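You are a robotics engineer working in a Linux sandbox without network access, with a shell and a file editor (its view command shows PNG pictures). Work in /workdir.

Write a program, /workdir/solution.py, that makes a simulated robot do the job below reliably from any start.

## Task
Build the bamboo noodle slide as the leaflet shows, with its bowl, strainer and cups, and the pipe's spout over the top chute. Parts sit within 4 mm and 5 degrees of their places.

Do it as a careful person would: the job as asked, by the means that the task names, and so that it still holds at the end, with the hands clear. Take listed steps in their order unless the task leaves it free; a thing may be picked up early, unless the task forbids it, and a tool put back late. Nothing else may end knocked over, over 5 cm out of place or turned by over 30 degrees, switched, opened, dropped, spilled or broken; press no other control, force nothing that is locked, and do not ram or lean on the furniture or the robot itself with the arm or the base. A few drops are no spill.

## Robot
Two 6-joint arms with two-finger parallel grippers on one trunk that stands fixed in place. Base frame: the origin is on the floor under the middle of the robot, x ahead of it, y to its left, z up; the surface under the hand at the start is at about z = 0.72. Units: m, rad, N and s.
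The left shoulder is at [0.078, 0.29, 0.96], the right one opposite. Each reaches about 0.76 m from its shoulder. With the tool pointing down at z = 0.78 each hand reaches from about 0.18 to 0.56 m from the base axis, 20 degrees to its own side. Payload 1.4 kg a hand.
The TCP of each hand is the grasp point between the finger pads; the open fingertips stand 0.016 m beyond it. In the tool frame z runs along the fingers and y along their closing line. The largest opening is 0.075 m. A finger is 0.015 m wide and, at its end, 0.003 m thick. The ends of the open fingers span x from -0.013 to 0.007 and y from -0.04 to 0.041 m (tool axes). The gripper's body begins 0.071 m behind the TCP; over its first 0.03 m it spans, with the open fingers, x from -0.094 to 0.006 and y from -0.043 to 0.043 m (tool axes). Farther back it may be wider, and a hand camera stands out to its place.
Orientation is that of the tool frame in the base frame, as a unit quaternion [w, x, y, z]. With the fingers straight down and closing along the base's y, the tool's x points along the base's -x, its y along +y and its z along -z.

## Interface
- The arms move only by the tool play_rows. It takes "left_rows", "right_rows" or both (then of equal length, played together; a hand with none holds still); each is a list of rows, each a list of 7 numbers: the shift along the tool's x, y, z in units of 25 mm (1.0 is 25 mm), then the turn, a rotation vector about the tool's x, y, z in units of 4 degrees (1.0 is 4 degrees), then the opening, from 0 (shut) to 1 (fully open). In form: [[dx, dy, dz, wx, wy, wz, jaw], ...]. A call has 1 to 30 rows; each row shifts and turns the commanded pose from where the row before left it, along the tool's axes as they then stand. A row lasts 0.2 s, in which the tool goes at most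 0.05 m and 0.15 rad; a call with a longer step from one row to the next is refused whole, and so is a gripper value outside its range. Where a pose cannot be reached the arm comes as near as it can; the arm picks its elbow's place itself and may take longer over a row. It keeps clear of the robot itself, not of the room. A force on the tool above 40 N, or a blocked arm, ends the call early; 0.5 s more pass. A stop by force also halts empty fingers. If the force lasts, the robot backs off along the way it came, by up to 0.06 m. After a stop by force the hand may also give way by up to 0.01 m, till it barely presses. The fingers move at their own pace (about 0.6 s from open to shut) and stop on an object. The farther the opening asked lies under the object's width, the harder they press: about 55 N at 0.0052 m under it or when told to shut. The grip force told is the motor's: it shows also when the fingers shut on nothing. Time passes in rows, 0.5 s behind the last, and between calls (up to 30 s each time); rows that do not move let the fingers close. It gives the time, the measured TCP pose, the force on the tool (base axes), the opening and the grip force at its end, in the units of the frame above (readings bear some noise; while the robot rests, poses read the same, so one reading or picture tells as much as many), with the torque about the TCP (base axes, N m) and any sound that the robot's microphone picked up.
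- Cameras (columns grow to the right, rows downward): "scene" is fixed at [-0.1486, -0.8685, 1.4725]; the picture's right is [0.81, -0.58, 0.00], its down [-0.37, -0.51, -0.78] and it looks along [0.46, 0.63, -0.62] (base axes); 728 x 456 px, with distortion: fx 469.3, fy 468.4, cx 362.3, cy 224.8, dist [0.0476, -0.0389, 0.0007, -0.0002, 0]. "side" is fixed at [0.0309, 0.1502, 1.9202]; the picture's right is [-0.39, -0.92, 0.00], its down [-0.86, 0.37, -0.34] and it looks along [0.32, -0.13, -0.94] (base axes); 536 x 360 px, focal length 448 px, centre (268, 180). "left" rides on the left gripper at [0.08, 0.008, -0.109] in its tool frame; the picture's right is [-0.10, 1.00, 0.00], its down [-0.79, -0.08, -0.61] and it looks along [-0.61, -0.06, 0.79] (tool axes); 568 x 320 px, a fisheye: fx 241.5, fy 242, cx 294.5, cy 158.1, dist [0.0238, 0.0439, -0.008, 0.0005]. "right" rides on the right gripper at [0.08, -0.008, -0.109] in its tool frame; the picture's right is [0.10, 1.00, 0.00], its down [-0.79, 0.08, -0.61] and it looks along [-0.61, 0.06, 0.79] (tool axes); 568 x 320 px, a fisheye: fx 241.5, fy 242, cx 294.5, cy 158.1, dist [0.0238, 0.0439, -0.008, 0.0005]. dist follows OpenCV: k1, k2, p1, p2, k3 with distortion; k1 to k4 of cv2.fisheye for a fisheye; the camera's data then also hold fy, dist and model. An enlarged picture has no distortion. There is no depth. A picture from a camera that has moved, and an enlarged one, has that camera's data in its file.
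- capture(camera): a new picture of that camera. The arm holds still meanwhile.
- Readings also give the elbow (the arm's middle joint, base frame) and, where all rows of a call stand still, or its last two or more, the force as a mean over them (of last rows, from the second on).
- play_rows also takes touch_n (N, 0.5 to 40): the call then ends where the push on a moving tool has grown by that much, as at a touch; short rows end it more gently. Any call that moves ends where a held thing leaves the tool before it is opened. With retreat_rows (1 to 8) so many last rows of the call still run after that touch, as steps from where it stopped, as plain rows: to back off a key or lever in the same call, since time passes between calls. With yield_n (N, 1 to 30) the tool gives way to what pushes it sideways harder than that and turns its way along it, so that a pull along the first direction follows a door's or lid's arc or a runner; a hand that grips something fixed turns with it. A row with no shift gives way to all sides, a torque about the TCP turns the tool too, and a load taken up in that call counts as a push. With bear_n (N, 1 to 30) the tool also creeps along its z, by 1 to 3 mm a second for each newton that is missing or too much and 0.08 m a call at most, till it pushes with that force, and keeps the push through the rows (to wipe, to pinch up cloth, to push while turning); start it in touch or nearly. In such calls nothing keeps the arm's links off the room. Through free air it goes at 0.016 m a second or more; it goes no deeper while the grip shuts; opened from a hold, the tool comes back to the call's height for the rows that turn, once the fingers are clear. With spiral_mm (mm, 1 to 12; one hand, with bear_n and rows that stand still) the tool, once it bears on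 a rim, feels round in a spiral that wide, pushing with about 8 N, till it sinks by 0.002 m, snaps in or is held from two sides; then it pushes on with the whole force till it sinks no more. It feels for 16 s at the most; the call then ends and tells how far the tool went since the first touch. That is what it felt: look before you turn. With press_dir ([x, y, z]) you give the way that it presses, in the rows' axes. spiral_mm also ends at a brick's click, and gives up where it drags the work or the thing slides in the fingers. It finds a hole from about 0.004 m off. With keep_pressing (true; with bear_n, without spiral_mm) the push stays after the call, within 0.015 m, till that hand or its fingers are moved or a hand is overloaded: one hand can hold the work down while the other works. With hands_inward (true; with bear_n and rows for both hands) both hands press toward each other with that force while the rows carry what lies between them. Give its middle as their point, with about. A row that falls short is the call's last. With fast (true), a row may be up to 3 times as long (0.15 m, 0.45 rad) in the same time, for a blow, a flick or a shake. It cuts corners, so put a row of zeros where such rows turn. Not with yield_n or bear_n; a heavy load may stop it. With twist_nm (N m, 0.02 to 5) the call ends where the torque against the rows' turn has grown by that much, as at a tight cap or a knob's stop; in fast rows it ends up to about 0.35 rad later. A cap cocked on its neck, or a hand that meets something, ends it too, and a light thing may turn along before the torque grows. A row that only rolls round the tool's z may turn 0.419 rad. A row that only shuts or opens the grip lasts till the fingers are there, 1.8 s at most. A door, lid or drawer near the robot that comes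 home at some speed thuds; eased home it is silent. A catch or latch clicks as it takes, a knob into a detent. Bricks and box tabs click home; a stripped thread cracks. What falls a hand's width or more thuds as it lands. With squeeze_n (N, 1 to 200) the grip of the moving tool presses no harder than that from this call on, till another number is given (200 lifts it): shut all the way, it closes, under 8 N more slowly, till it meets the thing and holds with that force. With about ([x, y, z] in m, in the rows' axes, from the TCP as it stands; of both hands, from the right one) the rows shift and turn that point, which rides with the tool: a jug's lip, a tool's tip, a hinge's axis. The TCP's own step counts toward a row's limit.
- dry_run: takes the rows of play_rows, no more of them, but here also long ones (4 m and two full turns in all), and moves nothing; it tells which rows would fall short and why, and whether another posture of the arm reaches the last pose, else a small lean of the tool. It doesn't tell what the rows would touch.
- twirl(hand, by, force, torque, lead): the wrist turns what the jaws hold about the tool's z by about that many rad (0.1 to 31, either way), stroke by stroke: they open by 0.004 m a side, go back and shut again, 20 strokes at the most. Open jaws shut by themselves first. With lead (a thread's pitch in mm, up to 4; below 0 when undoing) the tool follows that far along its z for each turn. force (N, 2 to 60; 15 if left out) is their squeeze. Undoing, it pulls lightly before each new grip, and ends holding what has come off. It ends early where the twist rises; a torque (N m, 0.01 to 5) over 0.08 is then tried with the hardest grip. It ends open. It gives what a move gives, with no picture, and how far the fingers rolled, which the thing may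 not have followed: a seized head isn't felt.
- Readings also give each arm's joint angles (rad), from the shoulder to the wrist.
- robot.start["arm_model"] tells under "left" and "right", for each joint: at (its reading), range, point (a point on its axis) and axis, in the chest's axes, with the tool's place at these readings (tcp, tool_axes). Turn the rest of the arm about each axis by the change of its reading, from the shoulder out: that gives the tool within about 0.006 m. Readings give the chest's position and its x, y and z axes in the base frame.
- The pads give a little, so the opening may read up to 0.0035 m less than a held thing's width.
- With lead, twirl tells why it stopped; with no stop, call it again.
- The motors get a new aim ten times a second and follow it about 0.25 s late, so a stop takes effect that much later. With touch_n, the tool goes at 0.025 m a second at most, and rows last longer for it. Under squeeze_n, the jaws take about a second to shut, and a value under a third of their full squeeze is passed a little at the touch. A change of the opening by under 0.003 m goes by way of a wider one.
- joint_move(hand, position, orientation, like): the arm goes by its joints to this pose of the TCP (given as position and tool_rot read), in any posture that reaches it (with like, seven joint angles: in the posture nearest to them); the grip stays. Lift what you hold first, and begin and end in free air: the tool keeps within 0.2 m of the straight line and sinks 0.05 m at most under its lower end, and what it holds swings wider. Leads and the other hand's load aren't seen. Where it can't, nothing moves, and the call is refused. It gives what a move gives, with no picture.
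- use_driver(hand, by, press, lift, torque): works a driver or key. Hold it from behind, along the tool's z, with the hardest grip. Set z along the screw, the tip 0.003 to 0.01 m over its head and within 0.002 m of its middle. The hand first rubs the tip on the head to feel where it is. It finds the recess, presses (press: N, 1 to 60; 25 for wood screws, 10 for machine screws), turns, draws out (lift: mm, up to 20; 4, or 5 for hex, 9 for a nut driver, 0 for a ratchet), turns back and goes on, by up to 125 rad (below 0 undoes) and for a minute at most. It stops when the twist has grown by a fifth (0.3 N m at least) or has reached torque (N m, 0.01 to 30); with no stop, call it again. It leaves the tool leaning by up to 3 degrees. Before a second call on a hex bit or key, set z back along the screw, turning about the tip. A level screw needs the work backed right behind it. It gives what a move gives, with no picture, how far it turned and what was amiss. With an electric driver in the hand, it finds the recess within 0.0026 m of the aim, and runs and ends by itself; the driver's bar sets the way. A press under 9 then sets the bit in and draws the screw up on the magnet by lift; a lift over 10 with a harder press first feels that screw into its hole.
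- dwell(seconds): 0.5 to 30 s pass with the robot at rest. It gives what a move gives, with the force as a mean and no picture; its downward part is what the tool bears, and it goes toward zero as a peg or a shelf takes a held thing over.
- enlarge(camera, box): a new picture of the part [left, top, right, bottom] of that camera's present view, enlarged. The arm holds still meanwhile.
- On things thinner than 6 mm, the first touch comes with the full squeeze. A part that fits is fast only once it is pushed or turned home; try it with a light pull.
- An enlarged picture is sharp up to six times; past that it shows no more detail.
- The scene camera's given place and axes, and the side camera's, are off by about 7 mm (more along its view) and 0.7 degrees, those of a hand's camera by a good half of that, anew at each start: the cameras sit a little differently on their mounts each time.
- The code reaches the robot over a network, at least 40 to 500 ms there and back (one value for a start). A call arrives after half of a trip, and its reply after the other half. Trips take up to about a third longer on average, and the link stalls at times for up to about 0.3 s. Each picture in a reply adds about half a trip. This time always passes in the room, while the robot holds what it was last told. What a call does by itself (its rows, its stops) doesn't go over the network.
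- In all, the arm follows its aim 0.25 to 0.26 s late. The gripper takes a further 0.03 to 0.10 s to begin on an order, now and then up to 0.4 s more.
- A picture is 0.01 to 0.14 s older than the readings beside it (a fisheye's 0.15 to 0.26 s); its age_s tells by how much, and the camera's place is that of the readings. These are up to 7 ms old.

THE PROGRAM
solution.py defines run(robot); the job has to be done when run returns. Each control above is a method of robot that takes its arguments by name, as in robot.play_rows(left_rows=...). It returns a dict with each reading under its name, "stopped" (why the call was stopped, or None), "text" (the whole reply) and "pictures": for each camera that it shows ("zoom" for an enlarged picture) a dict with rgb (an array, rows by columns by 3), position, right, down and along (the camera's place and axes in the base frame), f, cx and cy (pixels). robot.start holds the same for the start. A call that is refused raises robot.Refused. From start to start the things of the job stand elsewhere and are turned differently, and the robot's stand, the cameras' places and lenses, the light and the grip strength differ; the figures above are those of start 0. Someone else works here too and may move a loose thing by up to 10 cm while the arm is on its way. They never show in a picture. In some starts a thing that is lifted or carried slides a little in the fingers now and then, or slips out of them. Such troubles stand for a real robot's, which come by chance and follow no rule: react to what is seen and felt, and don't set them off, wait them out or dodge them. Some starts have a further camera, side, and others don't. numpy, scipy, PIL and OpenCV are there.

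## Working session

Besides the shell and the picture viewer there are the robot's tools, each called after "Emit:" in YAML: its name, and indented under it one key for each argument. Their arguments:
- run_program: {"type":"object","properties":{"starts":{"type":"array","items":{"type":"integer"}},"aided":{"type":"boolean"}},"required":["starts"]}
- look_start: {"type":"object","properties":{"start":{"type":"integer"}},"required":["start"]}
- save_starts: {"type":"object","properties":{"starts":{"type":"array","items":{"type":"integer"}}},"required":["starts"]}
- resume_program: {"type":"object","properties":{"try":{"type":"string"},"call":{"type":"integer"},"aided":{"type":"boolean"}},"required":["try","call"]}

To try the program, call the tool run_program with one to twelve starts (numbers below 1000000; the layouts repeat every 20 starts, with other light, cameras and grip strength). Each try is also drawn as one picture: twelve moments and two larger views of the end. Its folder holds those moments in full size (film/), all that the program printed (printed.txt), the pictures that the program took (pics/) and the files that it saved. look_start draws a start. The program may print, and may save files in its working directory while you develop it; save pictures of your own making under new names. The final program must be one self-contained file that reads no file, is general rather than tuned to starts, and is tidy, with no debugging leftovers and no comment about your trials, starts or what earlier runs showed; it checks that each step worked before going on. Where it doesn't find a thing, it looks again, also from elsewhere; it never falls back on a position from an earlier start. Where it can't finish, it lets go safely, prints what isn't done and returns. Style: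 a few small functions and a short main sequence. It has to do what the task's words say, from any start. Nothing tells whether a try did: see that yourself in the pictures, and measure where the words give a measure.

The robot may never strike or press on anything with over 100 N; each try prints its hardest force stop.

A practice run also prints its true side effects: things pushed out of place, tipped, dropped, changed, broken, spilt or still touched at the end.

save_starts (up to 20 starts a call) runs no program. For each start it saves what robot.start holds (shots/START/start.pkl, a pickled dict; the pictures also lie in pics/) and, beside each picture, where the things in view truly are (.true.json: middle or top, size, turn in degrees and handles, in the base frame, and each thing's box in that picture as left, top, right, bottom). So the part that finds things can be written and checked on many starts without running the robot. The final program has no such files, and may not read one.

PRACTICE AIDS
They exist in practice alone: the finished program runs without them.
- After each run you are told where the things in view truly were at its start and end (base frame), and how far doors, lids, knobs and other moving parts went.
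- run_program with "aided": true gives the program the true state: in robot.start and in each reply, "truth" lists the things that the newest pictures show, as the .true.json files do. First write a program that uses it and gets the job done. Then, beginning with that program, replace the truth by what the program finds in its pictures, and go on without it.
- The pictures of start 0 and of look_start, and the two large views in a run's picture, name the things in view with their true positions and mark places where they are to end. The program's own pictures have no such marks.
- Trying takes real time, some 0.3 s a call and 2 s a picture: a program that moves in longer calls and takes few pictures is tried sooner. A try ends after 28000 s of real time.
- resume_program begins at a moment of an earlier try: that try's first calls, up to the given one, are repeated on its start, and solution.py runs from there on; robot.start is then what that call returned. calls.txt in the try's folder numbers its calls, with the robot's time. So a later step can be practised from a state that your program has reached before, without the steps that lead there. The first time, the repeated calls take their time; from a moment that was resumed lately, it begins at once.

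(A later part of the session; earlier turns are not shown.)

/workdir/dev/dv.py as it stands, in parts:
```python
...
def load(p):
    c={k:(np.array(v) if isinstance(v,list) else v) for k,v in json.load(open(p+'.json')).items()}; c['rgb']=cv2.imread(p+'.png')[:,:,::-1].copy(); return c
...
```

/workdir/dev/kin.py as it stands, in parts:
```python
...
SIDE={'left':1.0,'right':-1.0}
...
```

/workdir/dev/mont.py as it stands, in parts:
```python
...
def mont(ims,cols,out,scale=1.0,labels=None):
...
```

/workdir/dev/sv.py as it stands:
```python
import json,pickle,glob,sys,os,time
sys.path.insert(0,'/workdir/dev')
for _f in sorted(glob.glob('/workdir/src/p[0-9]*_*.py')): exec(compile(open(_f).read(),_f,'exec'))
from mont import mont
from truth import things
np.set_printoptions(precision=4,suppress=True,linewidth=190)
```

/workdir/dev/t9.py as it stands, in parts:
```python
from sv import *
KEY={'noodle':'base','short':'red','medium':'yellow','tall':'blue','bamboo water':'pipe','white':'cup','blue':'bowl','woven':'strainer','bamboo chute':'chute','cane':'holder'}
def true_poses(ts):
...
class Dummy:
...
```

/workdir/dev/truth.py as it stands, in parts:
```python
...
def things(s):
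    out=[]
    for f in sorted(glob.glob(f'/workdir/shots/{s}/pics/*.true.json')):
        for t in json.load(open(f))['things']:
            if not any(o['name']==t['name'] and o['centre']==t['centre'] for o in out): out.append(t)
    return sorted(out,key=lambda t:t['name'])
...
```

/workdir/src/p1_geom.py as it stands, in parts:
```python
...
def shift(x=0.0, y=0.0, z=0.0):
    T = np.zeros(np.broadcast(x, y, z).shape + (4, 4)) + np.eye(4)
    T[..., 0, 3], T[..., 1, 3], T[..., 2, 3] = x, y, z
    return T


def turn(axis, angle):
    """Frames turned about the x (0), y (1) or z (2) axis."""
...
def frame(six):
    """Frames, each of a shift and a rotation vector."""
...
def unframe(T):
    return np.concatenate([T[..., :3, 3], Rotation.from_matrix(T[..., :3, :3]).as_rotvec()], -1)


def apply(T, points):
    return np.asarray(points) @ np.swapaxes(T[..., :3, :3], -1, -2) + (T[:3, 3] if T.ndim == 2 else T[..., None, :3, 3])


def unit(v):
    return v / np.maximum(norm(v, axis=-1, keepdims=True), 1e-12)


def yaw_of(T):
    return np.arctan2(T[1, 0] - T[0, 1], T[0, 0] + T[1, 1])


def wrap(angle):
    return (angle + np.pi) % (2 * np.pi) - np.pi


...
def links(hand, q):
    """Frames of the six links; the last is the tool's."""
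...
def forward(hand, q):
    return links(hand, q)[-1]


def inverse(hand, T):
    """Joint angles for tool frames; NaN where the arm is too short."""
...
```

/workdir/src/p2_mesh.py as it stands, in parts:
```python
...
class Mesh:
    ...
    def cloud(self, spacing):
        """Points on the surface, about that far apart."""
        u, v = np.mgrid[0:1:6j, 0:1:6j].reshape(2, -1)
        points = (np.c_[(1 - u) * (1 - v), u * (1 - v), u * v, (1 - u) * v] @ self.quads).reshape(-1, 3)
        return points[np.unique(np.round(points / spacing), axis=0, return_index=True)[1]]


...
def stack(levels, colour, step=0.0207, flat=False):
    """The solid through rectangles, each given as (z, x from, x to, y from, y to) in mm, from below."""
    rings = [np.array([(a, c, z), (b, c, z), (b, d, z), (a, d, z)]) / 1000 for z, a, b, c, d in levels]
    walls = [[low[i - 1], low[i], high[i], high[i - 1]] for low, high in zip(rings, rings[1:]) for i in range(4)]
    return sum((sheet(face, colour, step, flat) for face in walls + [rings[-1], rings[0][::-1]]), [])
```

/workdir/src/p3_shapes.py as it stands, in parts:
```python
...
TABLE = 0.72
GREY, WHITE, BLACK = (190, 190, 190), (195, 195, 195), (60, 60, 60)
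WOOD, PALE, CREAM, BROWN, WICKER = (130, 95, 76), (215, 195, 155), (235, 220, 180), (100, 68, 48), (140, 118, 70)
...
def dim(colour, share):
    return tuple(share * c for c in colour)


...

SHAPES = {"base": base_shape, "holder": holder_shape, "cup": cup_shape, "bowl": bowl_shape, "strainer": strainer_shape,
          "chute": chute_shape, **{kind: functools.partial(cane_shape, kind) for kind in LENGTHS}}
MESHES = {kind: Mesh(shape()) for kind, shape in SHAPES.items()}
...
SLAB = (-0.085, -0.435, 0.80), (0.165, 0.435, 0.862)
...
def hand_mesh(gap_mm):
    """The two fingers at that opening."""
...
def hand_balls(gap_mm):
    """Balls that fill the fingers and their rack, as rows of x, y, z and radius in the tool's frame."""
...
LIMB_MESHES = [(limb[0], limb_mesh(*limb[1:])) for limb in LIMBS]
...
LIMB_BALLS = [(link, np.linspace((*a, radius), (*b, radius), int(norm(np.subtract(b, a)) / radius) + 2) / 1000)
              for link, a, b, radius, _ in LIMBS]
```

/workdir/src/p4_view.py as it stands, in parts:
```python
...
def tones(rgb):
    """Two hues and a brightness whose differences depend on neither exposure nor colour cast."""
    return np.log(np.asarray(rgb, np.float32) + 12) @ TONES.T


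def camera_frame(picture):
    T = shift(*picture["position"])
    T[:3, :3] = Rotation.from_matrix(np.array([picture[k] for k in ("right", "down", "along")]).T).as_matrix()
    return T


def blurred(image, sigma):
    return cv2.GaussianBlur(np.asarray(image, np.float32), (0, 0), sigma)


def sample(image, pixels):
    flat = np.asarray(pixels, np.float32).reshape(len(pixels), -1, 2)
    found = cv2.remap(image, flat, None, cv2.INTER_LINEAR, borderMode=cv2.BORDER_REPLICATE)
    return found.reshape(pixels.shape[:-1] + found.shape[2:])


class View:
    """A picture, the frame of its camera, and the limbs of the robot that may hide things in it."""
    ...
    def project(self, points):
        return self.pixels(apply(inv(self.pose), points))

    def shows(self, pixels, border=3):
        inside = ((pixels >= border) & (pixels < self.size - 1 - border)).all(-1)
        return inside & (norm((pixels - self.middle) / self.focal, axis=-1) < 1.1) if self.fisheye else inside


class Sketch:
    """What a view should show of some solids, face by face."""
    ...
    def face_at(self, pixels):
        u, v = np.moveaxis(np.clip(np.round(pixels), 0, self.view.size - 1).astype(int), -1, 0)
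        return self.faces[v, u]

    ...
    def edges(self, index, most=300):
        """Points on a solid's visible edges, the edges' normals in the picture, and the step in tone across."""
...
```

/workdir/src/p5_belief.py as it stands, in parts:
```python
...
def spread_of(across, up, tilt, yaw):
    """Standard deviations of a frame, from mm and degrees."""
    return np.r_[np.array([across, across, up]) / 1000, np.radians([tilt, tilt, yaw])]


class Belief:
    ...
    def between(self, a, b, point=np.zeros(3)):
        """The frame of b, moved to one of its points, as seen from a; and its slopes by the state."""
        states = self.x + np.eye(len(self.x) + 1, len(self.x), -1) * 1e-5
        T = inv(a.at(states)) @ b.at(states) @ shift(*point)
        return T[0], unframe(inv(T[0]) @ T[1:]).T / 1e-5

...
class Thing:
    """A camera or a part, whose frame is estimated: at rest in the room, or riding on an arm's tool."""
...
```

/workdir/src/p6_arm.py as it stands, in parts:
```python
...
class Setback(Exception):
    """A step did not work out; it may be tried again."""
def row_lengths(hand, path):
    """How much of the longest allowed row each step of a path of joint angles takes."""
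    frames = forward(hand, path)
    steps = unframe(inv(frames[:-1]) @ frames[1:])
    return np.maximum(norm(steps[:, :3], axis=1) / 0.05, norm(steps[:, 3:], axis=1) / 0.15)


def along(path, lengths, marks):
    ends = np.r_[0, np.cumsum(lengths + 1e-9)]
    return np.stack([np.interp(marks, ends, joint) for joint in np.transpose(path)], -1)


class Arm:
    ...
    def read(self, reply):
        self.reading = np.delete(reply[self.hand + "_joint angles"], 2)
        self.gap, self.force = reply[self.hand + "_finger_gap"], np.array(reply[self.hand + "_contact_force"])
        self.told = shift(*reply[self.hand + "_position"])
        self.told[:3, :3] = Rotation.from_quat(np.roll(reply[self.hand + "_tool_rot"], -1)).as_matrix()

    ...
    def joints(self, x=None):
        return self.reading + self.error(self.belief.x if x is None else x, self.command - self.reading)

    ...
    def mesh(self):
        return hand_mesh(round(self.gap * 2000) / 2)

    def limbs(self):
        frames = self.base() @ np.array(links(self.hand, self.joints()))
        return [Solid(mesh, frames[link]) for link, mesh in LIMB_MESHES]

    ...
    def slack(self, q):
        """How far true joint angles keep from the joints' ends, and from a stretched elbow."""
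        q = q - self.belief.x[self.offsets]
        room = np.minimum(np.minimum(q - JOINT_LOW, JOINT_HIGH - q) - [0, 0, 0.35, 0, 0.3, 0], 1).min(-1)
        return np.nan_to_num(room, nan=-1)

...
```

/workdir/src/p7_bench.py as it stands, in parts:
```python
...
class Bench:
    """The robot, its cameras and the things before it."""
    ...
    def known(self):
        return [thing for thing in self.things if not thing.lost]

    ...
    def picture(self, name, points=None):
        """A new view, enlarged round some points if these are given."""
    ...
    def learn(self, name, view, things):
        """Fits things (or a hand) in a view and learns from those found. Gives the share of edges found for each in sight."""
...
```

View /workdir/v/m.png

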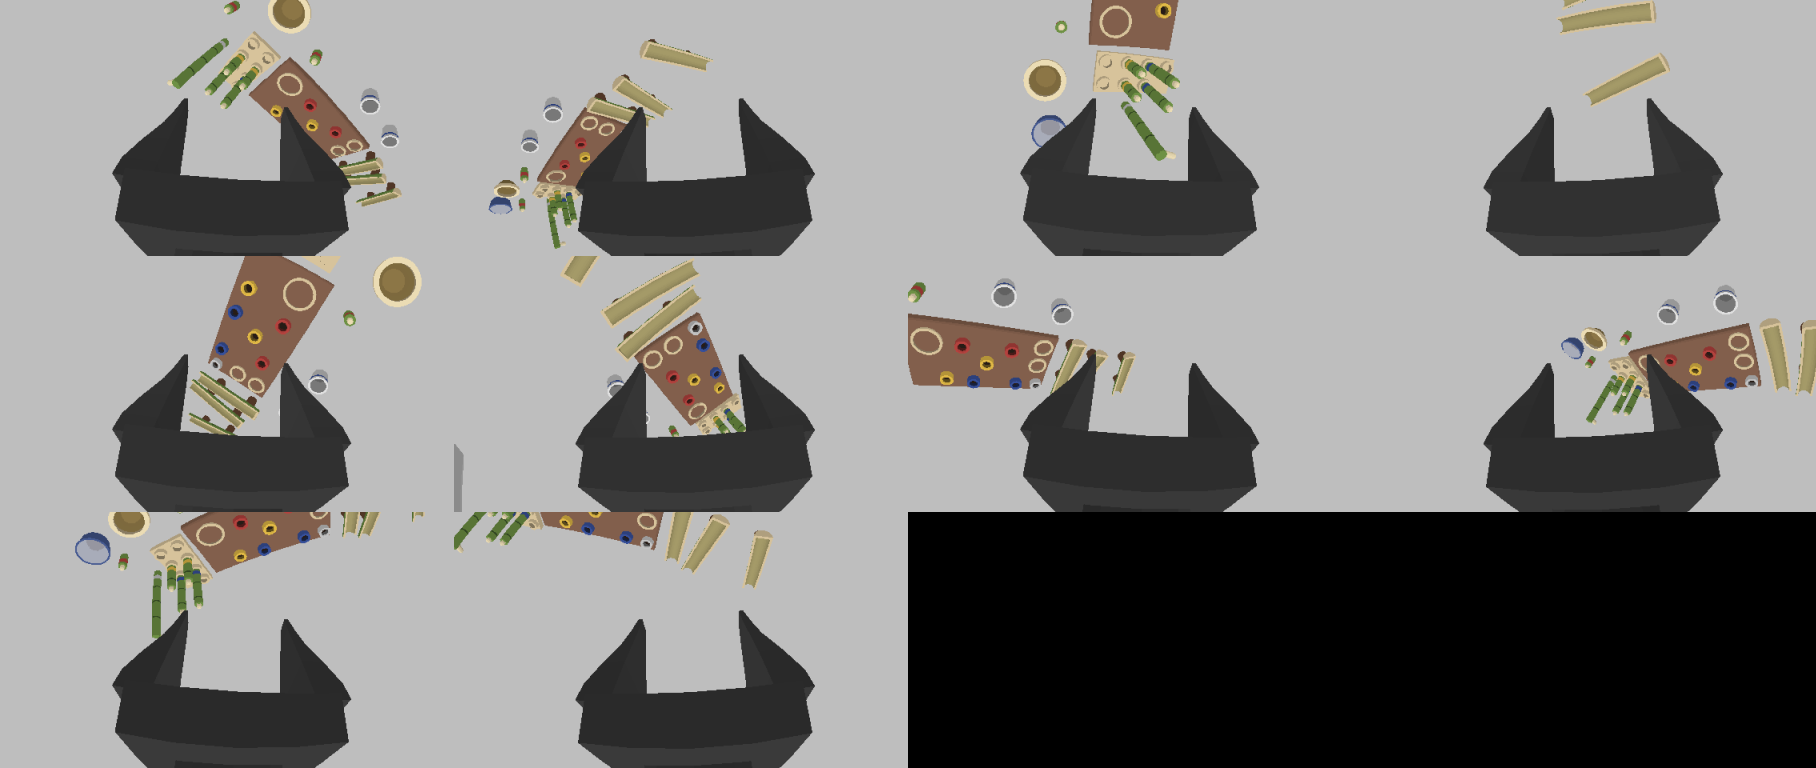

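```bash
cd /workdir/src
cat > p8_find.py <<'E'
# ---------------------------------------------------------------- finding things

COUNTS = {"holder": 1, "chute": 3, "strainer": 1, "bowl": 1, "pipe": 1, "blue": 2, "yellow": 2, "red": 2, "cup": 2}
TABLE_SPAN = (0.15, -0.82), (0.84, 0.68)
UPRIGHT = np.eye(4)


def resting_ways(kind):
    """The ways a thing may rest on a level surface, the usual one first."""
    lying = [shift(-LENGTHS[kind] / 2000, 0, 0.012) @ turn(1, np.pi / 2)] if kind in LENGTHS else []
    if kind == "pipe":
        lying = [lying[0] @ turn(2, side * np.radians(83)) for side in (1, -1)]
    return [UPRIGHT, *lying]


@functools.cache
def template(kind, way, bearing, elevation):
    """Points on and beside a thing's edges, and their tones against the table's, from one direction."""
    solid = Solid(MESHES[kind], resting_ways(kind)[way])
    middle = apply(solid.pose, solid.mesh.centre).mean(0)
    pose = shift(*middle) @ turn(2, bearing) @ turn(1, -np.pi / 2 - elevation) @ shift(z=-0.7)
    half = int(norm(apply(solid.pose, solid.mesh.centre) - middle, axis=1).max() / 0.0012) + 16
    view = View({"rgb": np.zeros((2 * half, 2 * half, 3)), "f": 560, "cx": half, "cy": half}, pose)
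    sketch, dice = Sketch(view, [solid]), np.random.default_rng(0)
    points = apply(solid.pose, dice.choice(sketch.edges(0)[0], 160)) + dice.normal(0, 0.004, (160, 2)) @ pose[:3, :2].T
    return points, sample(tones(blurred(sketch.colour[sketch.faces], 2)), view.project(points)) - tones(GREY)


def table_grid(step, span=TABLE_SPAN):
    (x0, y0), (x1, y1) = span
    cells = np.mgrid[x0:x1:step, y0:y1:step].reshape(2, -1).T
    return np.c_[cells, np.full(len(cells), TABLE)]


class Scan:
    """A view made ready for searching: its tones against the table's, and where the robot hides the table."""

    def __init__(self, view):
        self.view = view
        hidden = cv2.dilate((Sketch(view, []).faces >= 0).astype(np.uint8), np.ones((5, 5)))
        cells = table_grid(0.02, ((0.28, -0.6), (0.7, 0.5)))
        pixels = view.project(cells)
        shown = view.shows(pixels) & (sample(hidden, pixels) == 0)
        shown = shown if shown.sum() > 10 else np.ones(len(cells), bool)
        distance = np.percentile(norm(cells[shown] - view.pose[:3, 3], axis=1), 25)
        image = tones(blurred(view.picture["rgb"], max(0.6, 0.002 * view.focal[0] / distance)))
        table = sample(image, pixels[shown])
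        image -= np.median(table[table[:, 2] >= np.median(table[:, 2])], 0)
        usable = view.shows(np.stack(np.indices(hidden.shape)[::-1], -1)) & (hidden == 0)
        self.image = np.dstack([image, usable]).astype(np.float32)

    def match(self, kind, way, poses, count):
        """How much of the thing would show at each pose, and how alike the picture is there (at most 1)."""
        eye = apply(inv(poses), self.view.pose[None, :3, 3])[:, 0]
        bins = np.round([np.arctan2(eye[:, 1], eye[:, 0]) * 8 / np.pi % 16, np.arcsin(unit(eye)[:, 2]) * 12 / np.pi])
        if kind in ROUND and way == 0:
            poses, bins[0] = poses @ turn(2, np.arctan2(eye[:, 1], eye[:, 0])), 0
        keys, frames = (bins[0] % 16 * 8 + np.clip(bins[1], 1, 6)).astype(int), inv(self.view.pose) @ poses
        near = self.view.shows(self.view.pixels(frames[:, :3, 3]), -20)
        shown, alike = np.zeros((2, len(poses)))
        for key in np.unique(keys[near]):
            points, expected = (a[:count] for a in template(kind, way, key // 8 * np.pi / 8, key % 8 * np.pi / 12))
            batch = np.flatnonzero(near & (keys == key))
            for k in np.array_split(batch, len(batch) // 20000 + 1):
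                found = sample(self.image, self.view.pixels(apply(frames[k], points).astype(np.float32)))
                weight, a, b = found[..., 3:], expected + 0 * found[..., :3], found[..., :3]
                for tone in a, b:
                    tone -= (tone * weight).sum(1, keepdims=True) / (weight.sum(1, keepdims=True) + 1e-6) * [0.4, 0.4, 0.9]
                shown[k] = weight.mean((1, 2))
                alike[k] = 2 * (weight * a * b).sum((1, 2)) / ((weight * (a * a + b * b)).sum((1, 2)) + 1e-6)
        return shown ** 3, alike


def resemblance(scans, kind, way, poses, count=160):
    shown, alike = np.stack([scan.match(kind, way, poses, count) for scan in scans], 1)
    return (shown * alike).sum(0) / (shown.sum(0) + 0.3)


def grounded(bench, poses):
    """Sets frames down on the table, or on the base or the holder where one is under them."""
    poses = poses.copy()
    poses[:, 2, 3] = TABLE
    for thing in bench.known():
        if thing.kind in DECKS:
            length, width, height = np.divide(DECKS[thing.kind], 1000)
            on = (np.abs(apply(inv(thing.pose), poses[:, :3, 3])[:, :2]) < (length / 2, width / 2)).all(1)
            poses[on, 2, 3] += height
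    return poses


def candidates(bench, scans, kind, way=0, span=TABLE_SPAN):
    """The likeliest places of a thing that rests in this way, as (resemblance, pose)."""
    slim = way == 0 and kind in (*ROUND, "pipe")
    step = 0.006 if slim else 0.016 if kind == "base" else 0.009
    poses = grounded(bench, shift(*table_grid(step, span).T))
    if not slim:
        middles = poses[:, :3, 3] + [0, 0, 0.04 if kind == "chute" else 0.012]
        found = np.array([sample(scan.image, scan.view.project(middles)) for scan in scans])
        coloured = (found[..., 3] * (norm(found[..., :2], axis=-1) > 0.1)).sum(0) > 0.55 * found[..., 3].sum(0)
        poses = (poses[coloured, None] @ turn(2, np.arange(40) * np.pi / 20)).reshape(-1, 4, 4)
    for count, keep in (16, len(poses) // 25 + 200), (80, 300):
        poses = poses[np.argsort(-resemblance(scans, kind, way, poses, count))[:keep]]
    results = []
    while len(poses) and len(results) < COUNTS.get(kind, 1) + 3:
        results.append(polished(bench, scans, kind, way, poses[0], step))
        turned = 0 if slim else norm(poses[:, :3, 0] - poses[0, :3, 0], axis=1)
        poses = poses[norm(poses[:, :3, 3] - poses[0, :3, 3], axis=1) + 0.02 * turned > 0.03]
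    return sorted(results, key=lambda result: -result[0])


def polished(bench, scans, kind, way, pose, step):
    """The best resemblance and pose near a rough one."""
    if kind == "pipe" and way == 0:
        poses = pose @ turn(2, np.arange(36) * np.pi / 18)
        pose = poses[resemblance(scans, kind, way, poses).argmax()]
    for size in 0.6, 0.35, 0.2:
        poses = pose @ frame(np.r_[[np.zeros(6)], bench.dice.normal(0, size, (60, 6)) * [step, step, 0, 0, 0, 0.12]])
        scores = resemblance(scans, kind, way, poses)
        pose = poses[scores.argmax()]
    return scores.max(), pose @ resting_ways(kind)[way]


E
cd ../dev; cat > t10.py <<'E'
from t9 import *
for s in map(int,sys.argv[1:]):
    b=Bench(Dummy(s)); tp=true_poses(things(s)); t=time.time()
    sc=[Scan(b.view('scene'))]; c=candidates(b,sc,'base',0,((.3,-.35),(.72,.25))); T=dict(tp)['base']
    print(s,'%.1fs'%(time.time()-t),[(round(float(a),2),int(norm((p-T)[:2,3])*1e3),int(np.degrees(wrap(yaw_of(p)-yaw_of(T))))) for a,p in c],end=' ')
    base=b.add('base',c[0][1],spread_of(15,0,0,4)); t=time.time()
    for n in b.cameras:
        v=b.view(n)
        if n in SIDE: print('f%.2f'%b.learn(n,v,[b.arms[n]])[b.arms[n]],end=' ')
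    for n in('scene','side','left','right'):
        print(n,'%.2f'%b.learn(n,b.view(n),[base]).get(base,-1),end=' ')
    print(unframe(inv(T)@base.pose)[[0,1,5]]*1e3,'%.1fs'%(time.time()-t))
E
python t10.py $(seq 0 19)
```

```text
0 0.4s [(0.58, 6, -4), (0.57, 3, -4), (0.45, 134, 1), (0.44, 48, -40)] f0.70 f0.67 scene 0.70 side 0.75 left 0.69 right 0.67 [ 0.6019 -2.0235 -0.2384] 0.1s
1 0.1s [(0.62, 18, 0), (0.62, 18, 0), (0.44, 143, 7), (0.39, 34, -24)] f0.76 f0.53 scene 0.55 side 0.64 left 0.59 right 0.67 [-1.5468 -5.199   4.7441] 0.1s
2 0.3s [(0.74, 18, 1), (0.74, 18, 0), (0.45, 126, 6), (0.45, 94, 27)] f0.80 f0.81 scene 0.67 side 0.79 left 0.61 right 0.63 [-2.3843 -7.3026 11.1726] 0.1s
3 0.1s [(0.7, 31, 0), (0.7, 29, 0), (0.69, 32, -1), (0.47, 164, 0)] f0.70 f0.80 scene 0.67 side 0.75 left 0.51 right 0.67 [-5.5975  0.616  -4.5462] 0.1s
4 0.1s [(0.73, 8, 0), (0.7, 4, 0), (0.5, 54, -43), (0.47, 116, 5)] f0.54 f0.84 scene 0.72 side 0.52 left 0.75 right 0.71 [0.4331 5.8701 2.6691] 0.1s
5 0.1s [(0.43, 90, 53), (0.41, 12, 6), (0.41, 10, 6), (0.37, 192, -42)] f0.55 f0.75 scene 0.16 side 0.14 left 0.13 right 0.15 [-90.5331   5.5922 927.7121] 0.1s
6 0.1s [(0.55, 23, 0), (0.42, 148, 2), (0.42, 121, 20), (0.38, 62, -42)] f0.62 f0.79 scene 0.64 side 0.80 left 0.63 right 0.59 [-1.0828 -4.7817  7.053 ] 0.1s
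7 0.1s [(0.66, 15, 0), (0.48, 9, 8), (0.36, 107, 23), (0.34, 71, 57)] f0.66 f0.76 scene 0.72 side 0.68 left 0.68 right 0.60 [-3.1933  1.7778 -4.1641] 0.1s
8 0.1s [(0.73, 15, 0), (0.72, 14, 0), (0.48, 158, -6), (0.47, 142, 6)] f0.72 f0.80 scene 0.68 side 0.72 left 0.54 right 0.67 [ 0.517   2.0772 -1.5582] 0.1s
9 0.1s [(0.73, 20, 0), (0.73, 21, 0), (0.72, 20, 1), (0.46, 146, 6)] f0.66 f0.65 scene 0.70 side 0.61 left 0.65 right 0.57 [-1.282  -6.3443  1.4717] 0.1s
10 0.1s [(0.72, 13, 0), (0.71, 13, 0), (0.46, 103, 14), (0.44, 26, 19)] f0.84 f0.90 scene 0.76 side 0.69 left 0.63 right 0.50 [-1.0955 -0.6234 -2.1162] 0.1s
11 0.2s [(0.67, 22, 0), (0.62, 23, -1), (0.57, 24, 5), (0.38, 136, 3)] f0.59 f0.93 scene 0.75 side 0.66 left 0.74 right 0.54 [-5.8024  5.467   8.2248] 0.1s
12 0.1s [(0.72, 14, 0), (0.54, 22, 9), (0.47, 119, 4), (0.46, 95, 22)] f0.79 f0.76 scene 0.66 side 0.76 left 0.58 right 0.62 [ 0.9788 -7.1834 -5.9423] 0.1s
13 0.1s [(0.71, 9, 0), (0.71, 11, 0), (0.7, 10, 0), (0.46, 117, 2)] f0.83 f0.71 scene 0.65 side 0.83 left 0.65 right 0.57 [4.4786 0.7446 3.3533] 0.1s
14 0.1s [(0.68, 1, 0), (0.64, 7, 1), (0.56, 19, -1), (0.37, 82, 153)] f0.50 f0.56 scene 0.68 side 0.70 left 0.68 right 0.63 [-0.083   2.6738 -5.9373] 0.1s
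15 0.1s [(0.68, 12, 0), (0.44, 128, 1), (0.4, 57, -42), (0.39, 137, 8)] f0.80 f0.76 scene 0.67 side 0.72 left 0.68 right 0.58 [-3.2833 -5.1586  2.9125] 0.1s
16 0.1s [(0.73, 23, 0), (0.45, 18, -22), (0.38, 65, -42), (0.37, 163, -35)] f0.85 f0.91 scene 0.78 side 0.81 left 0.64 right 0.56 [ 2.7507 -5.4561 -0.2029] 0.1s
17 0.1s [(0.68, 6, 0), (0.66, 10, 1), (0.51, 17, -8), (0.35, 66, 50)] f0.80 f0.76 scene 0.77 side 0.80 left 0.71 right 0.64 [ 1.1073  0.9707 -0.8549] 0.1s
18 0.1s [(0.72, 23, 0), (0.65, 27, 3), (0.47, 39, -43), (0.47, 117, 5)] f0.61 f0.81 scene 0.68 side 0.85 left 0.49 right 0.62 [ 0.794  -6.6929  9.6595] 0.1s
19 0.1s [(0.73, 30, 0), (0.72, 29, 0), (0.63, 39, -6), (0.44, 97, -61)] f0.71 f0.86 scene 0.73 side 0.74 left 0.60 right 0.63 [-6.629  -4.9419 -3.3401] 0.1s
```

```bash
cd /workdir/dev; cat > t11.py <<'E'
from t9 import *
VP=pickle.load(open('vpstart.pkl','rb')); C=pickle.load(open('cal1.pkl','rb')); L=pickle.load(open('/workdir/runs/005_start0/log.pkl','rb'))
vs=[View(Dummy(0).start['pictures']['side'],VP[0,'side']),View(Dummy(0).start['pictures']['scene'],VP[0,'scene'])]+[View(L[c['i']]['r']['pictures'][c['h']],c['pose']) for c in C]
u,v=np.meshgrid(np.arange(-.25,.25,.001),np.arange(.2,-.2,-.001)); best=None
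def rect(vw,lean,dx=0):
    T=shift(.688+dx,-.154,.853)@turn(2,np.radians(-93))@turn(0,np.radians(90-lean)); px=vw.project(apply(T,np.stack([u,v,0*u],-1).reshape(-1,3))).reshape(u.shape+(2,))
    return sample(vw.rgb,px)*vw.shows(px)[...,None]
R=[rect(x,30) for x in vs]; sc=[(r[50:350,50:450].mean(2)>90).mean() for r in R]; k=np.argsort(sc)[::-1][:6]
for lean in(20,25,30,35):
  print(lean,[round(float(np.corrcoef(cv2.GaussianBlur(rect(vs[0],lean,dx),(0,0),2)[70:330,70:430].ravel(),np.median([rect(vs[i],lean,dx) for i in k if i],0)[70:330,70:430].ravel())[0,1]),2) for dx in(-.03,-.02,-.01,0,.01)])
mont([R[i][:,:,::-1].astype('u1') for i in k],3,'/workdir/v/m.png',1.2)
E
python t11.py
```

```text
20 [0.45, 0.44, 0.39, 0.28, 0.16]
25 [0.51, 0.52, 0.41, 0.26, 0.18]
30 [0.56, 0.57, 0.4, 0.28, 0.23]
35 [0.53, 0.52, 0.42, 0.32, 0.27]
```

View /workdir/v/m.png

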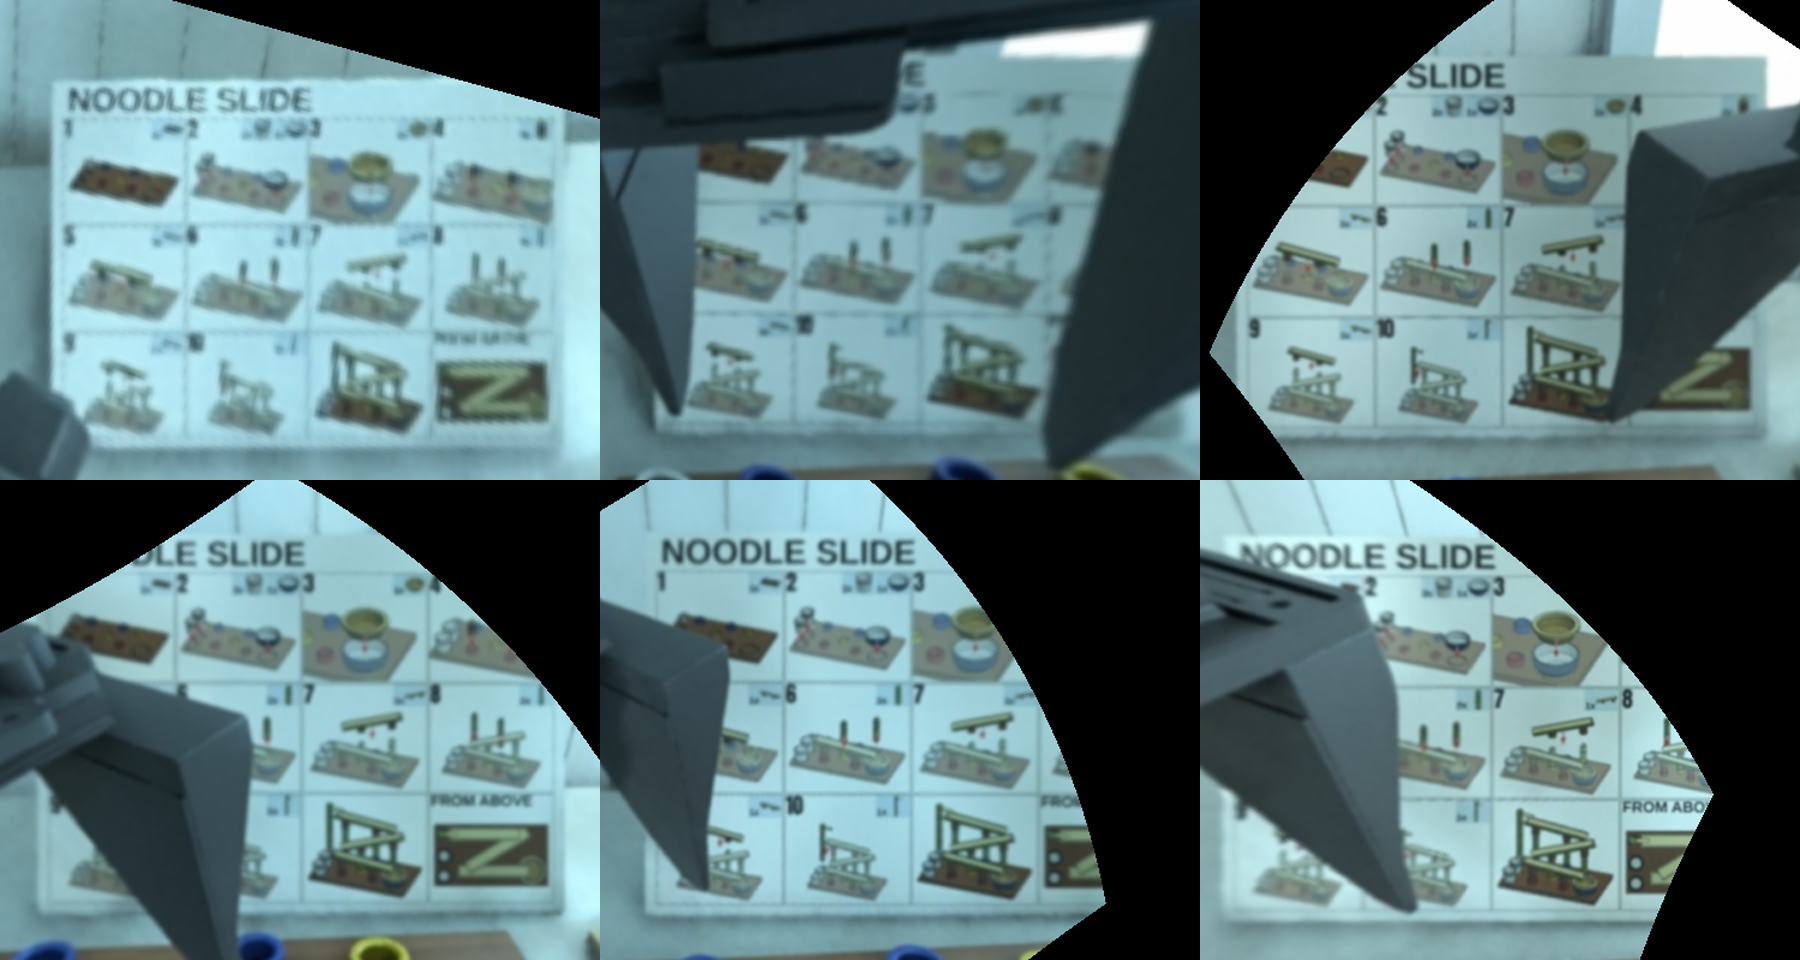

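```bash
cd /workdir/src
python - <<'E'
s=open('p3_shapes.py').read()
s=s.replace('''SHAPES = {"base": base_shape,''','''def leaflet_shape():
    """The sheet as it leans on its stand, with a patch for its title and for each figure."""
    patches = [(-197, 4, 270, 289, dim(GREY, 0.6))]
    for row, column in np.ndindex(3, 4):
        dark = (row, column) in ((0, 2), (0, 3), (2, 0))
        patches.append((100 * column - 193, 100 * column - 107, 88 * row + 16, 88 * row + 58, BROWN if dark else (150, 135, 115)))
    grids = stack([(-2, -210, 210, 0, 297), (0, -210, 210, 0, 297)], WHITE, 0.025, flat=True)
    for *edges, colour in patches:
        grids += stack([(0, *edges), (0.5, *edges)], colour, 0.05)
    return [(apply(shift(z=0.004) @ turn(0, np.radians(60)), points), *rest) for points, *rest in grids]


SHAPES = {"leaflet": leaflet_shape, "base": base_shape,''')
open('p3_shapes.py','w').write(s)
s=open('p8_find.py').read()
s=s.replace('COUNTS = {"holder": 1,','COUNTS = {"leaflet": 1, "holder": 1,')
s=s.replace('''step = 0.006 if slim else 0.016 if kind == "base" else 0.009''','''step = 0.006 if slim else 0.016 if kind in ("base", "leaflet") else 0.009''')
s=s.replace('''    if not slim:
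        middles''','''    if kind == "leaflet":
        poses = (poses[poses[:, 0, 3] > bench.base.pose[0, 3] + 0.1, None] @ turn(2, np.radians(np.arange(-120, -59, 6)))).reshape(-1, 4, 4)
    elif not slim:
        middles''')
open('p8_find.py','w').write(s)
E
mv p8_find.py p9_find.py
cat > p8_route.py <<'E'
# ---------------------------------------------------------------- keeping clear

PARKED = np.array([0.0, -0.3, 1.65, 1.3, 1.35, -0.5])
ABOVE_ALL = TABLE + 0.26


def balls_of(arm, q, opening, load=None):
    """Centres and radii of balls that fill an arm at these true joint angles, with its load (points in the tool's frame)."""
    frames, base = links(arm.hand, q), arm.base()
    groups = [*LIMB_BALLS, (5, hand_balls(round(opening * 1000)))]
    if load is not None:
        groups.append((5, np.c_[load, np.full(len(load), 0.002)]))
    centres = [apply(base @ frames[link], balls[:, :3]) for link, balls in groups]
    return np.concatenate(centres, -2), np.concatenate([balls[:, 3] for _, balls in groups])


def cloud_of(solids, spacing=0.004):
    return np.concatenate([np.full((1, 3), 9.0), *(apply(solid.pose, solid.mesh.cloud(spacing)) for solid in solids)])


class Room:
    """All that an arm has to keep clear of, when the other arm is parked."""

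    def __init__(self, bench, without=(), floor=TABLE):
        self.bench, self.floor = bench, floor
        self.things = cKDTree(cloud_of(thing for thing in bench.known() if thing not in without and not thing.arm))
        self.others = {hand: cKDTree(balls_of(other, PARKED, FULL_GAP)[0])
                       for hand, other in zip(bench.arms, reversed(bench.arms.values()))}
        self.wall = bench.base.pose[1, 3] + 0.64 if bench.base else 0.5

    def free(self, points):
        """The distance to the nearest thing, to the robot's slab and to the wall, up to 8 cm."""
        slab = norm(np.maximum(np.maximum(SLAB[0] - points, points - SLAB[1]), 0), axis=-1) - 0.006
        near = self.things.query(points, distance_upper_bound=0.08)[0]
        return np.minimum(np.minimum(near, 0.08), np.minimum(slab, self.wall - points[..., 1]))

    def clearance(self, arm, q, opening, load=None):
        centres, radii = balls_of(arm, q, opening, load)
        other = self.others[arm.hand].query(centres, distance_upper_bound=0.15)[0] - 0.06
        return (np.minimum(np.minimum(self.free(centres), other), centres[..., 2] - self.floor) - radii).min(-1)


def detours(bench, start, goal):
    """Ways from one set of joint angles to another: straight, over the top, then by chance."""
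    back = np.array([0, -1.0, 0, 0, 0, 0])
    yield [goal]
    for a, b in sorted(itertools.product((0, 0.12, 0.3, 0.55), repeat=2), key=sum)[1:]:
        yield [start + a * back, goal + b * back, goal]
    for count in range(150):
        shares = bench.dice.uniform((0, 0.55), (0.45, 1))[:, None]
        corners = start + shares * (goal - start) + bench.dice.normal(0, 0.08 + count / 500, (2, 6))
        yield [*(corners + bench.dice.uniform(0, 0.5) * back), goal]


def travel(bench, arm, goal, floor=TABLE):
    """Takes an arm to some true joint angles by a way that keeps it and its load clear of everything."""
    room, start = Room(bench, floor=floor), arm.joints()
    load = apply(inv(arm.pose) @ arm.held.pose, arm.held.mesh.cloud(0.012)) if arm.held else None
    ends = room.clearance(arm, np.array([start, goal]), arm.gap, load)
    least, best = min(0.04, *arm.slack(np.array([start, goal]))) - 0.001, (-np.inf, None)
    for corners in detours(bench, start, goal):
        if arm.slack(np.array(corners)).min() < least:
            continue
        path = np.concatenate([np.linspace(a, b, 12) for a, b in zip([start, *corners], corners)])
        lengths = row_lengths(arm.hand, path)
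        marks = np.linspace(0, lengths.sum(), int(lengths.sum() / 0.3) + 2)
        need = np.minimum(np.minimum(ends[0] - 0.004 + 0.006 * marks, ends[1] - 0.004 + 0.006 * marks[::-1]), 0.03)
        best = max(best, ((room.clearance(arm, along(path, lengths, marks), arm.gap, load) - need).min(), corners),
                   key=lambda option: option[0])
        if best[0] >= 0:
            break
    if best[0] < -0.008:
        raise Setback(f"the {arm.hand} arm has no free way")
    arm.travel(best[1], 0.6 if arm.held else 0.8)


def park(bench, arm, floor=TABLE):
    if np.abs(arm.joints() - PARKED).max() > 0.15:
        travel(bench, arm, PARKED, floor)


E
cat > p9a_survey.py <<'E'
def viewpoint(bench, arm, points, worth, floor, taken=()):
    """Joint angles from which the hand's camera shows the most of some points, unlike those already taken."""
    q = bench.dice.uniform((-0.9, -0.5, 0.7, -0.1, 0.9, -1.9), (1.3, 1.1, 2.2, 0.9, 2.25, 1.9), (2500, 6))
    q[:, 3] = np.pi - q[:, 1:4].sum(1)
    q = q[arm.slack(q) > 0.08]
    field = bench.view(arm.hand)
    field.blockers = [Solid(arm.mesh, arm.pose), arm.limbs()[-1]]
    sketch, cameras = Sketch(field, []), arm.base() @ forward(arm.hand, q) @ inv(arm.pose) @ field.pose
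    seen = apply(inv(cameras), points)
    pixels = field.pixels(seen)
    shown = (field.shows(pixels, 20) & (sketch.face_at(pixels) < 0)) * np.minimum(0.3 / norm(seen, axis=-1), 1)
    score = shown @ worth / worth.sum()
    for other in taken:
        score *= np.minimum(norm((q - other) * [1.5, 1.5, 1.5, 1, 1, 0.5], axis=1), 1.2)
    order = np.argsort(-score)[:400]
    order = order[Room(bench, floor=floor).clearance(arm, q[order], arm.gap) > 0.03]
    if not len(order):
        raise Setback(f"the {arm.hand} arm has no free place to look from")
    return q[order[0]], shown[order[0]]


def find_base(bench):
    """Finds the base in the picture of any one camera, and then fits all cameras to it."""
    views = {name: bench.picture(name) for name in sorted(bench.cameras, key=lambda name: name in SIDE)}
    for hand, arm in bench.arms.items():
        bench.learn(hand, views[hand], [arm])
    for name, view in views.items():
        for _, pose in candidates(bench, [Scan(view)], "base", span=((0.28, -0.4), (0.75, 0.3))):
            base = Thing(bench.belief, "base", pose, spread_of(25, 0, 0, 4))
            if bench.learn(name, view, [base]).get(base, 0) > FOUND:
                bench.base, bench.things = base, [base]
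                for other in views:
                    bench.learn(other, views[other], [base])
                return list(views.values())
    raise Setback("the base is not in sight")


def survey(bench):
    """Shows the table to each hand's camera from a few places, which also tells the arms' errors."""
    for arm in bench.arms.values():
        arm.travel([arm.joints() - [0, 0.25, 0, 0, 0, 0], PARKED])
    views = find_base(bench)
    cells = table_grid(0.05, ((0.2, -0.7), (0.72, 0.56)))
    points = np.r_[cells, apply(bench.base.pose, bench.base.mesh.cloud(0.06))]
    worth = np.r_[np.ones(len(cells)), np.full(len(points) - len(cells), 0.8)]
    for hand, arm in bench.arms.items():
        taken = [PARKED]
        for _ in range(4):
            q, shown = viewpoint(bench, arm, points, worth, ABOVE_ALL, taken)
            travel(bench, arm, q, ABOVE_ALL)
            views.append(bench.picture(hand))
            bench.learn(hand, views[-1], [bench.base])
            taken.append(q)
            worth[:len(cells)] *= 1 - 0.9 * shown[:len(cells)]
        park(bench, arm, ABOVE_ALL)
    return views


E
cd ../dev; cat > rec.py <<'E'


import pickle, time, traceback
class Recorder:
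    def __init__(self, robot): self.robot, self.start, self.Refused, self.log = robot, robot.start, robot.Refused, [('start', {}, robot.start)]
    def __getattr__(self, name):
        def call(**k):
            try: r = getattr(self.robot, name)(**k)
            except self.Refused as e: self.log.append((name, k, str(e))); raise
            self.log.append((name, k, r)); return r
        return call
NOTES = []
_learn = Bench.learn
def _traced(self, name, view, things):
    shares = _learn(self, name, view, things)
    NOTES.append((len(getattr(self.robot, 'log', ())), 'learn', name, {getattr(t, 'kind', 'hand'): round(float(v), 2) for t, v in shares.items()}))
    return shares
Bench.learn = _traced
def run(robot):
    rec = Recorder(robot)
    try: main(rec)
    finally: pickle.dump(rec.log, open('log.pkl', 'wb')); open('notes.txt', 'w').write('\n'.join(map(str, NOTES)))
E
cat > m_survey.py <<'E'
def main(robot):
    bench = Bench(robot)
    views = survey(bench)
    for y in (-0.45, 0.0, 0.4):
        v = bench.picture("scene", table_grid(0.1, ((0.22, y - 0.25), (0.73, y + 0.26))) + [0, 0, 0.05])
E
cat > fake.py <<'E'
"""kinematic stand-in for the robot, for offline logic tests"""
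from t9 import *
class Fake:
    class Refused(Exception): pass
    def __init__(s,n,seed=0):
        s.rng=g=np.random.default_rng(n+seed); s.start=st=Dummy(n).start; s.time=0; s.calls=0; s.pics=0; s.events=[]
        s.parts=[[k,T] for k,T in true_poses(things(n))]; B=[T for k,T in s.parts if k=='base'][0]
        s.parts.append(['leaflet',shift(B[0,3]+.17+g.uniform(0,.04),B[1,3]+g.uniform(-.05,.1),TABLE)@turn(2,-np.pi/2)])
        s.A={}
        for h in SIDE:
            T=np.eye(4); T[:3,3]=st[h+'_position']; T[:3,:3]=Rotation.from_quat(np.roll(st[h+'_tool_rot'],-1)).as_matrix(); q=inverse(h,T); S=shift(.06,.3*SIDE[h],.96)
            s.A[h]=dict(cmd=T,q=q,c=q.copy(),off=g.normal(0,1,6)*[.008,.015,.015,.035,.025,.025],base=S@frame(g.normal(0,1,6)*spread_of(7,4,.4,.4))@inv(S),mount=inv(T)@camera_frame(st['pictures'][h])@frame(g.normal(0,1,6)*spread_of(2,2,.3,.3)),
                dead=FRICTION*g.uniform(.7,1.3,6),gap=.075,held=None,play=np.zeros(6))
        s.fixed={c:camera_frame(p)@frame(g.normal(0,1,6)*spread_of(5,5,.4,.4)) for c,p in st['pictures'].items() if c not in SIDE}
        s.start=dict(st,pictures={c:s.capture(c)['pictures'][c] for c in st['pictures']})
    def frames(s,h):
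        a=s.A[h]; return a['base']@np.array(links(h,a['q']+a['off']+a['play']-TRAIL*(a['c']-a['q'])))
    def reply(s):
        r=dict(stopped=None,time=s.time,text='')
        for h,a in s.A.items():
            T=forward(h,a['q']); r.update({h+'_position':T[:3,3].round(4),h+'_tool_rot':np.roll(Rotation.from_matrix(T[:3,:3]).as_quat(),1).round(3),h+'_joint angles':np.insert(a['q'],2,0).round(3),h+'_finger_gap':a['gap'],h+'_contact_force':[0,0,0],h+'_grip_force':0})
        return r
    def jaws(s,h,gap):
        a=s.A[h]; T=s.frames(h)[5]
        if a['held'] is not None:
            if gap<=a['gap']: return
            p=a['held'][0]; a['held']=None; s.events.append(('release',p[0],h,p[1][:3,3].round(4),round(float(np.degrees(np.arccos(min(p[1][2,2],1)))),1)))
            if p[1][2,2]>.99: p[1]=shift(*p[1][:3,3])@turn(2,yaw_of(p[1]))
        elif gap<a['gap']:
            for p in s.parts:
                P=apply(inv(T)@p[1],MESHES[p[0]].cloud(.002)); P=P[(abs(P[:,1])<a['gap']/2+.001)&(P[:,2]<.016)&(P[:,2]>-.012)&(P[:,0]<.006)&(P[:,0]>-.015)]
                if len(P) and np.ptp(P[:,1])>gap:
                    a['gap']=float(np.ptp(P[:,1])); mid=(P[:,1].max()+P[:,1].min())/2
                    a['held']=(p,shift(0,-mid,0)@inv(T)@p[1]); s.events.append(('grasp',p[0],h,round(mid*1e3,1),round(a['gap']*1e3,1))); return
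        a['gap']=gap
    def play_rows(s,left_rows=None,right_rows=None,**k):
        h,rows=('left',left_rows) if left_rows is not None else ('right',right_rows); a=s.A[h]; s.calls+=1; s.time+=.7+.2*len(rows); assert len(rows)<=30; worst=(9,)
        for r in np.array(rows):
            d=r[:6]*ROW_UNITS; assert norm(d[:3])<=.05 and norm(d[3:])<=.15
            a['cmd']=a['cmd']@frame(d); a['c']=inverse(h,a['cmd']); assert (a['c']>JOINT_LOW).all() and (a['c']<JOINT_HIGH).all(),a['c']
            q=np.clip(a['q'],a['c']-a['dead'],a['c']+a['dead']); m=np.exp(-abs(q-a['q']).max()/.2); a['play']=m*a['play']+np.sqrt(1-m*m)*s.rng.normal(0,.6,6)*PLAY; a['q']=q
            s.jaws(h,r[6]*.075); F=s.frames(h)
            if a['held'] is not None: a['held'][0][1]=F[5]@a['held'][1]
            G=[*LIMB_BALLS,(5,hand_balls(round(a['gap']*1e3)))]; C=np.concatenate([apply(F[l],b[:,:3]) for l,b in G]); R=np.concatenate([b[:,3] for l,b in G])
            for p in s.parts:
                if a['held'] is None or p is not a['held'][0]:
                    near=C[norm(C-p[1][:3,3],axis=1)<.4]
                    if len(near): worst=min(worst,((TREES[p[0]].query(apply(inv(p[1]),C),distance_upper_bound=.05)[0]-R).min(),p[0]))
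            worst=min(worst,((C[:,2]-R).min()-TABLE,'table'))
        if worst[0]<0.0005: s.events.append(('TOUCH',h,worst[1],round(worst[0]*1e3,1)))
        return s.reply()
    def joint_move(s,hand,position,orientation,like):
        T=shift(*position); T[:3,:3]=Rotation.from_quat(np.roll(orientation,-1)).as_matrix(); s.A[hand]['cmd']=T; return s.reply()
    def render(s,c,p):
        s.pics+=1; s.time+=.2; pose=s.fixed[c] if c in s.fixed else s.frames(c)[5]@s.A[c]['mount']; bl=[]
        for h in SIDE: F=s.frames(h); bl+=[Solid(hand_mesh(round(s.A[h]['gap']*2000)/2),F[5])]+[Solid(m,F[l]) for l,m in LIMB_MESHES]
        big=dict(p,rgb=np.zeros((p['rgb'].shape[0]*2,p['rgb'].shape[1]*2,3),'u1'),f=p['f']*2,fy=p.get('fy',p['f'])*2,cx=p['cx']*2+.5,cy=p['cy']*2+.5)
        sk=Sketch(View(big,pose,bl),[Solid(MESHES[k],T) for k,T in s.parts]); im=cv2.resize(sk.colour.astype('f4')[sk.faces],None,fx=.5,fy=.5,interpolation=cv2.INTER_AREA)
        return dict(p,rgb=np.clip(im*[.8,.9,1]+s.rng.normal(0,2,im.shape),0,255).astype('u1'))
    def capture(s,camera): return dict(pictures={camera:s.render(camera,s.start['pictures'][camera])})
    def enlarge(s,camera,box):
        p=s.start['pictures'][camera]; b=np.array(box).reshape(2,2); u=(b-[p['cx'],p['cy']])/p['f']; size=np.array(p['rgb'].shape[1::-1])
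        if camera in SIDE:
            size=np.array([568,568]); m=u.mean(0); r=norm(m); k=np.tan(min(r,1.1))/max(r,1e-6); u=m*k+(u-m)*k*k
        f=(size/np.ptp(u,axis=0)).min(); c=size/2-u.mean(0)*f
        return dict(pictures=dict(zoom=s.render(camera,dict({k:p[k] for k in('position','right','down','along')},rgb=np.zeros((size[1],size[0],3)),f=f,cx=c[0],cy=c[1]))))
TREES={k:cKDTree(m.cloud(.002)) for k,m in MESHES.items()}
E
cat > t12.py <<'E'
from fake import *
for n in map(int,sys.argv[1:]):
    r=Fake(n); t=time.time(); b=Bench(r); vs=survey(b); print(n,r.time,r.calls,time.time()-t,r.events)
    for h,a in b.arms.items():
        J=b.belief.between(b.base,a)[1]; print(h,unframe(inv(inv(b.base.pose)@a.pose)@inv(dict(r.parts)['base'])@r.frames(h)[5])*1e3,np.sqrt(np.diag(J@b.belief.P@J.T))*1e3)
mont([v.picture['rgb'][:,:,::-1] for v in vs],4,'/workdir/v/m.png',.65)
E
python t12.py 5 3
```

```text
Traceback (most recent call last):
  File "/workdir/dev/t12.py", line 3, in <module>
    r=Fake(n); t=time.time(); b=Bench(r); vs=survey(b); print(n,r.time,r.calls,time.time()-t,r.events)
                                             ~~~~~~^^^
  File "/workdir/src/p9a_survey.py", line 49, in survey
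    q, shown = viewpoint(bench, arm, points, worth, ABOVE_ALL, taken)
               ~~~~~~~~~^^^^^^^^^^^^^^^^^^^^^^^^^^^^^^^^^^^^^^^^^^^^^
  File "/workdir/src/p9a_survey.py", line 18, in viewpoint
    raise Setback(f"the {arm.hand} arm has no free place to look from")
sv.Setback: the left arm has no free place to look from
```

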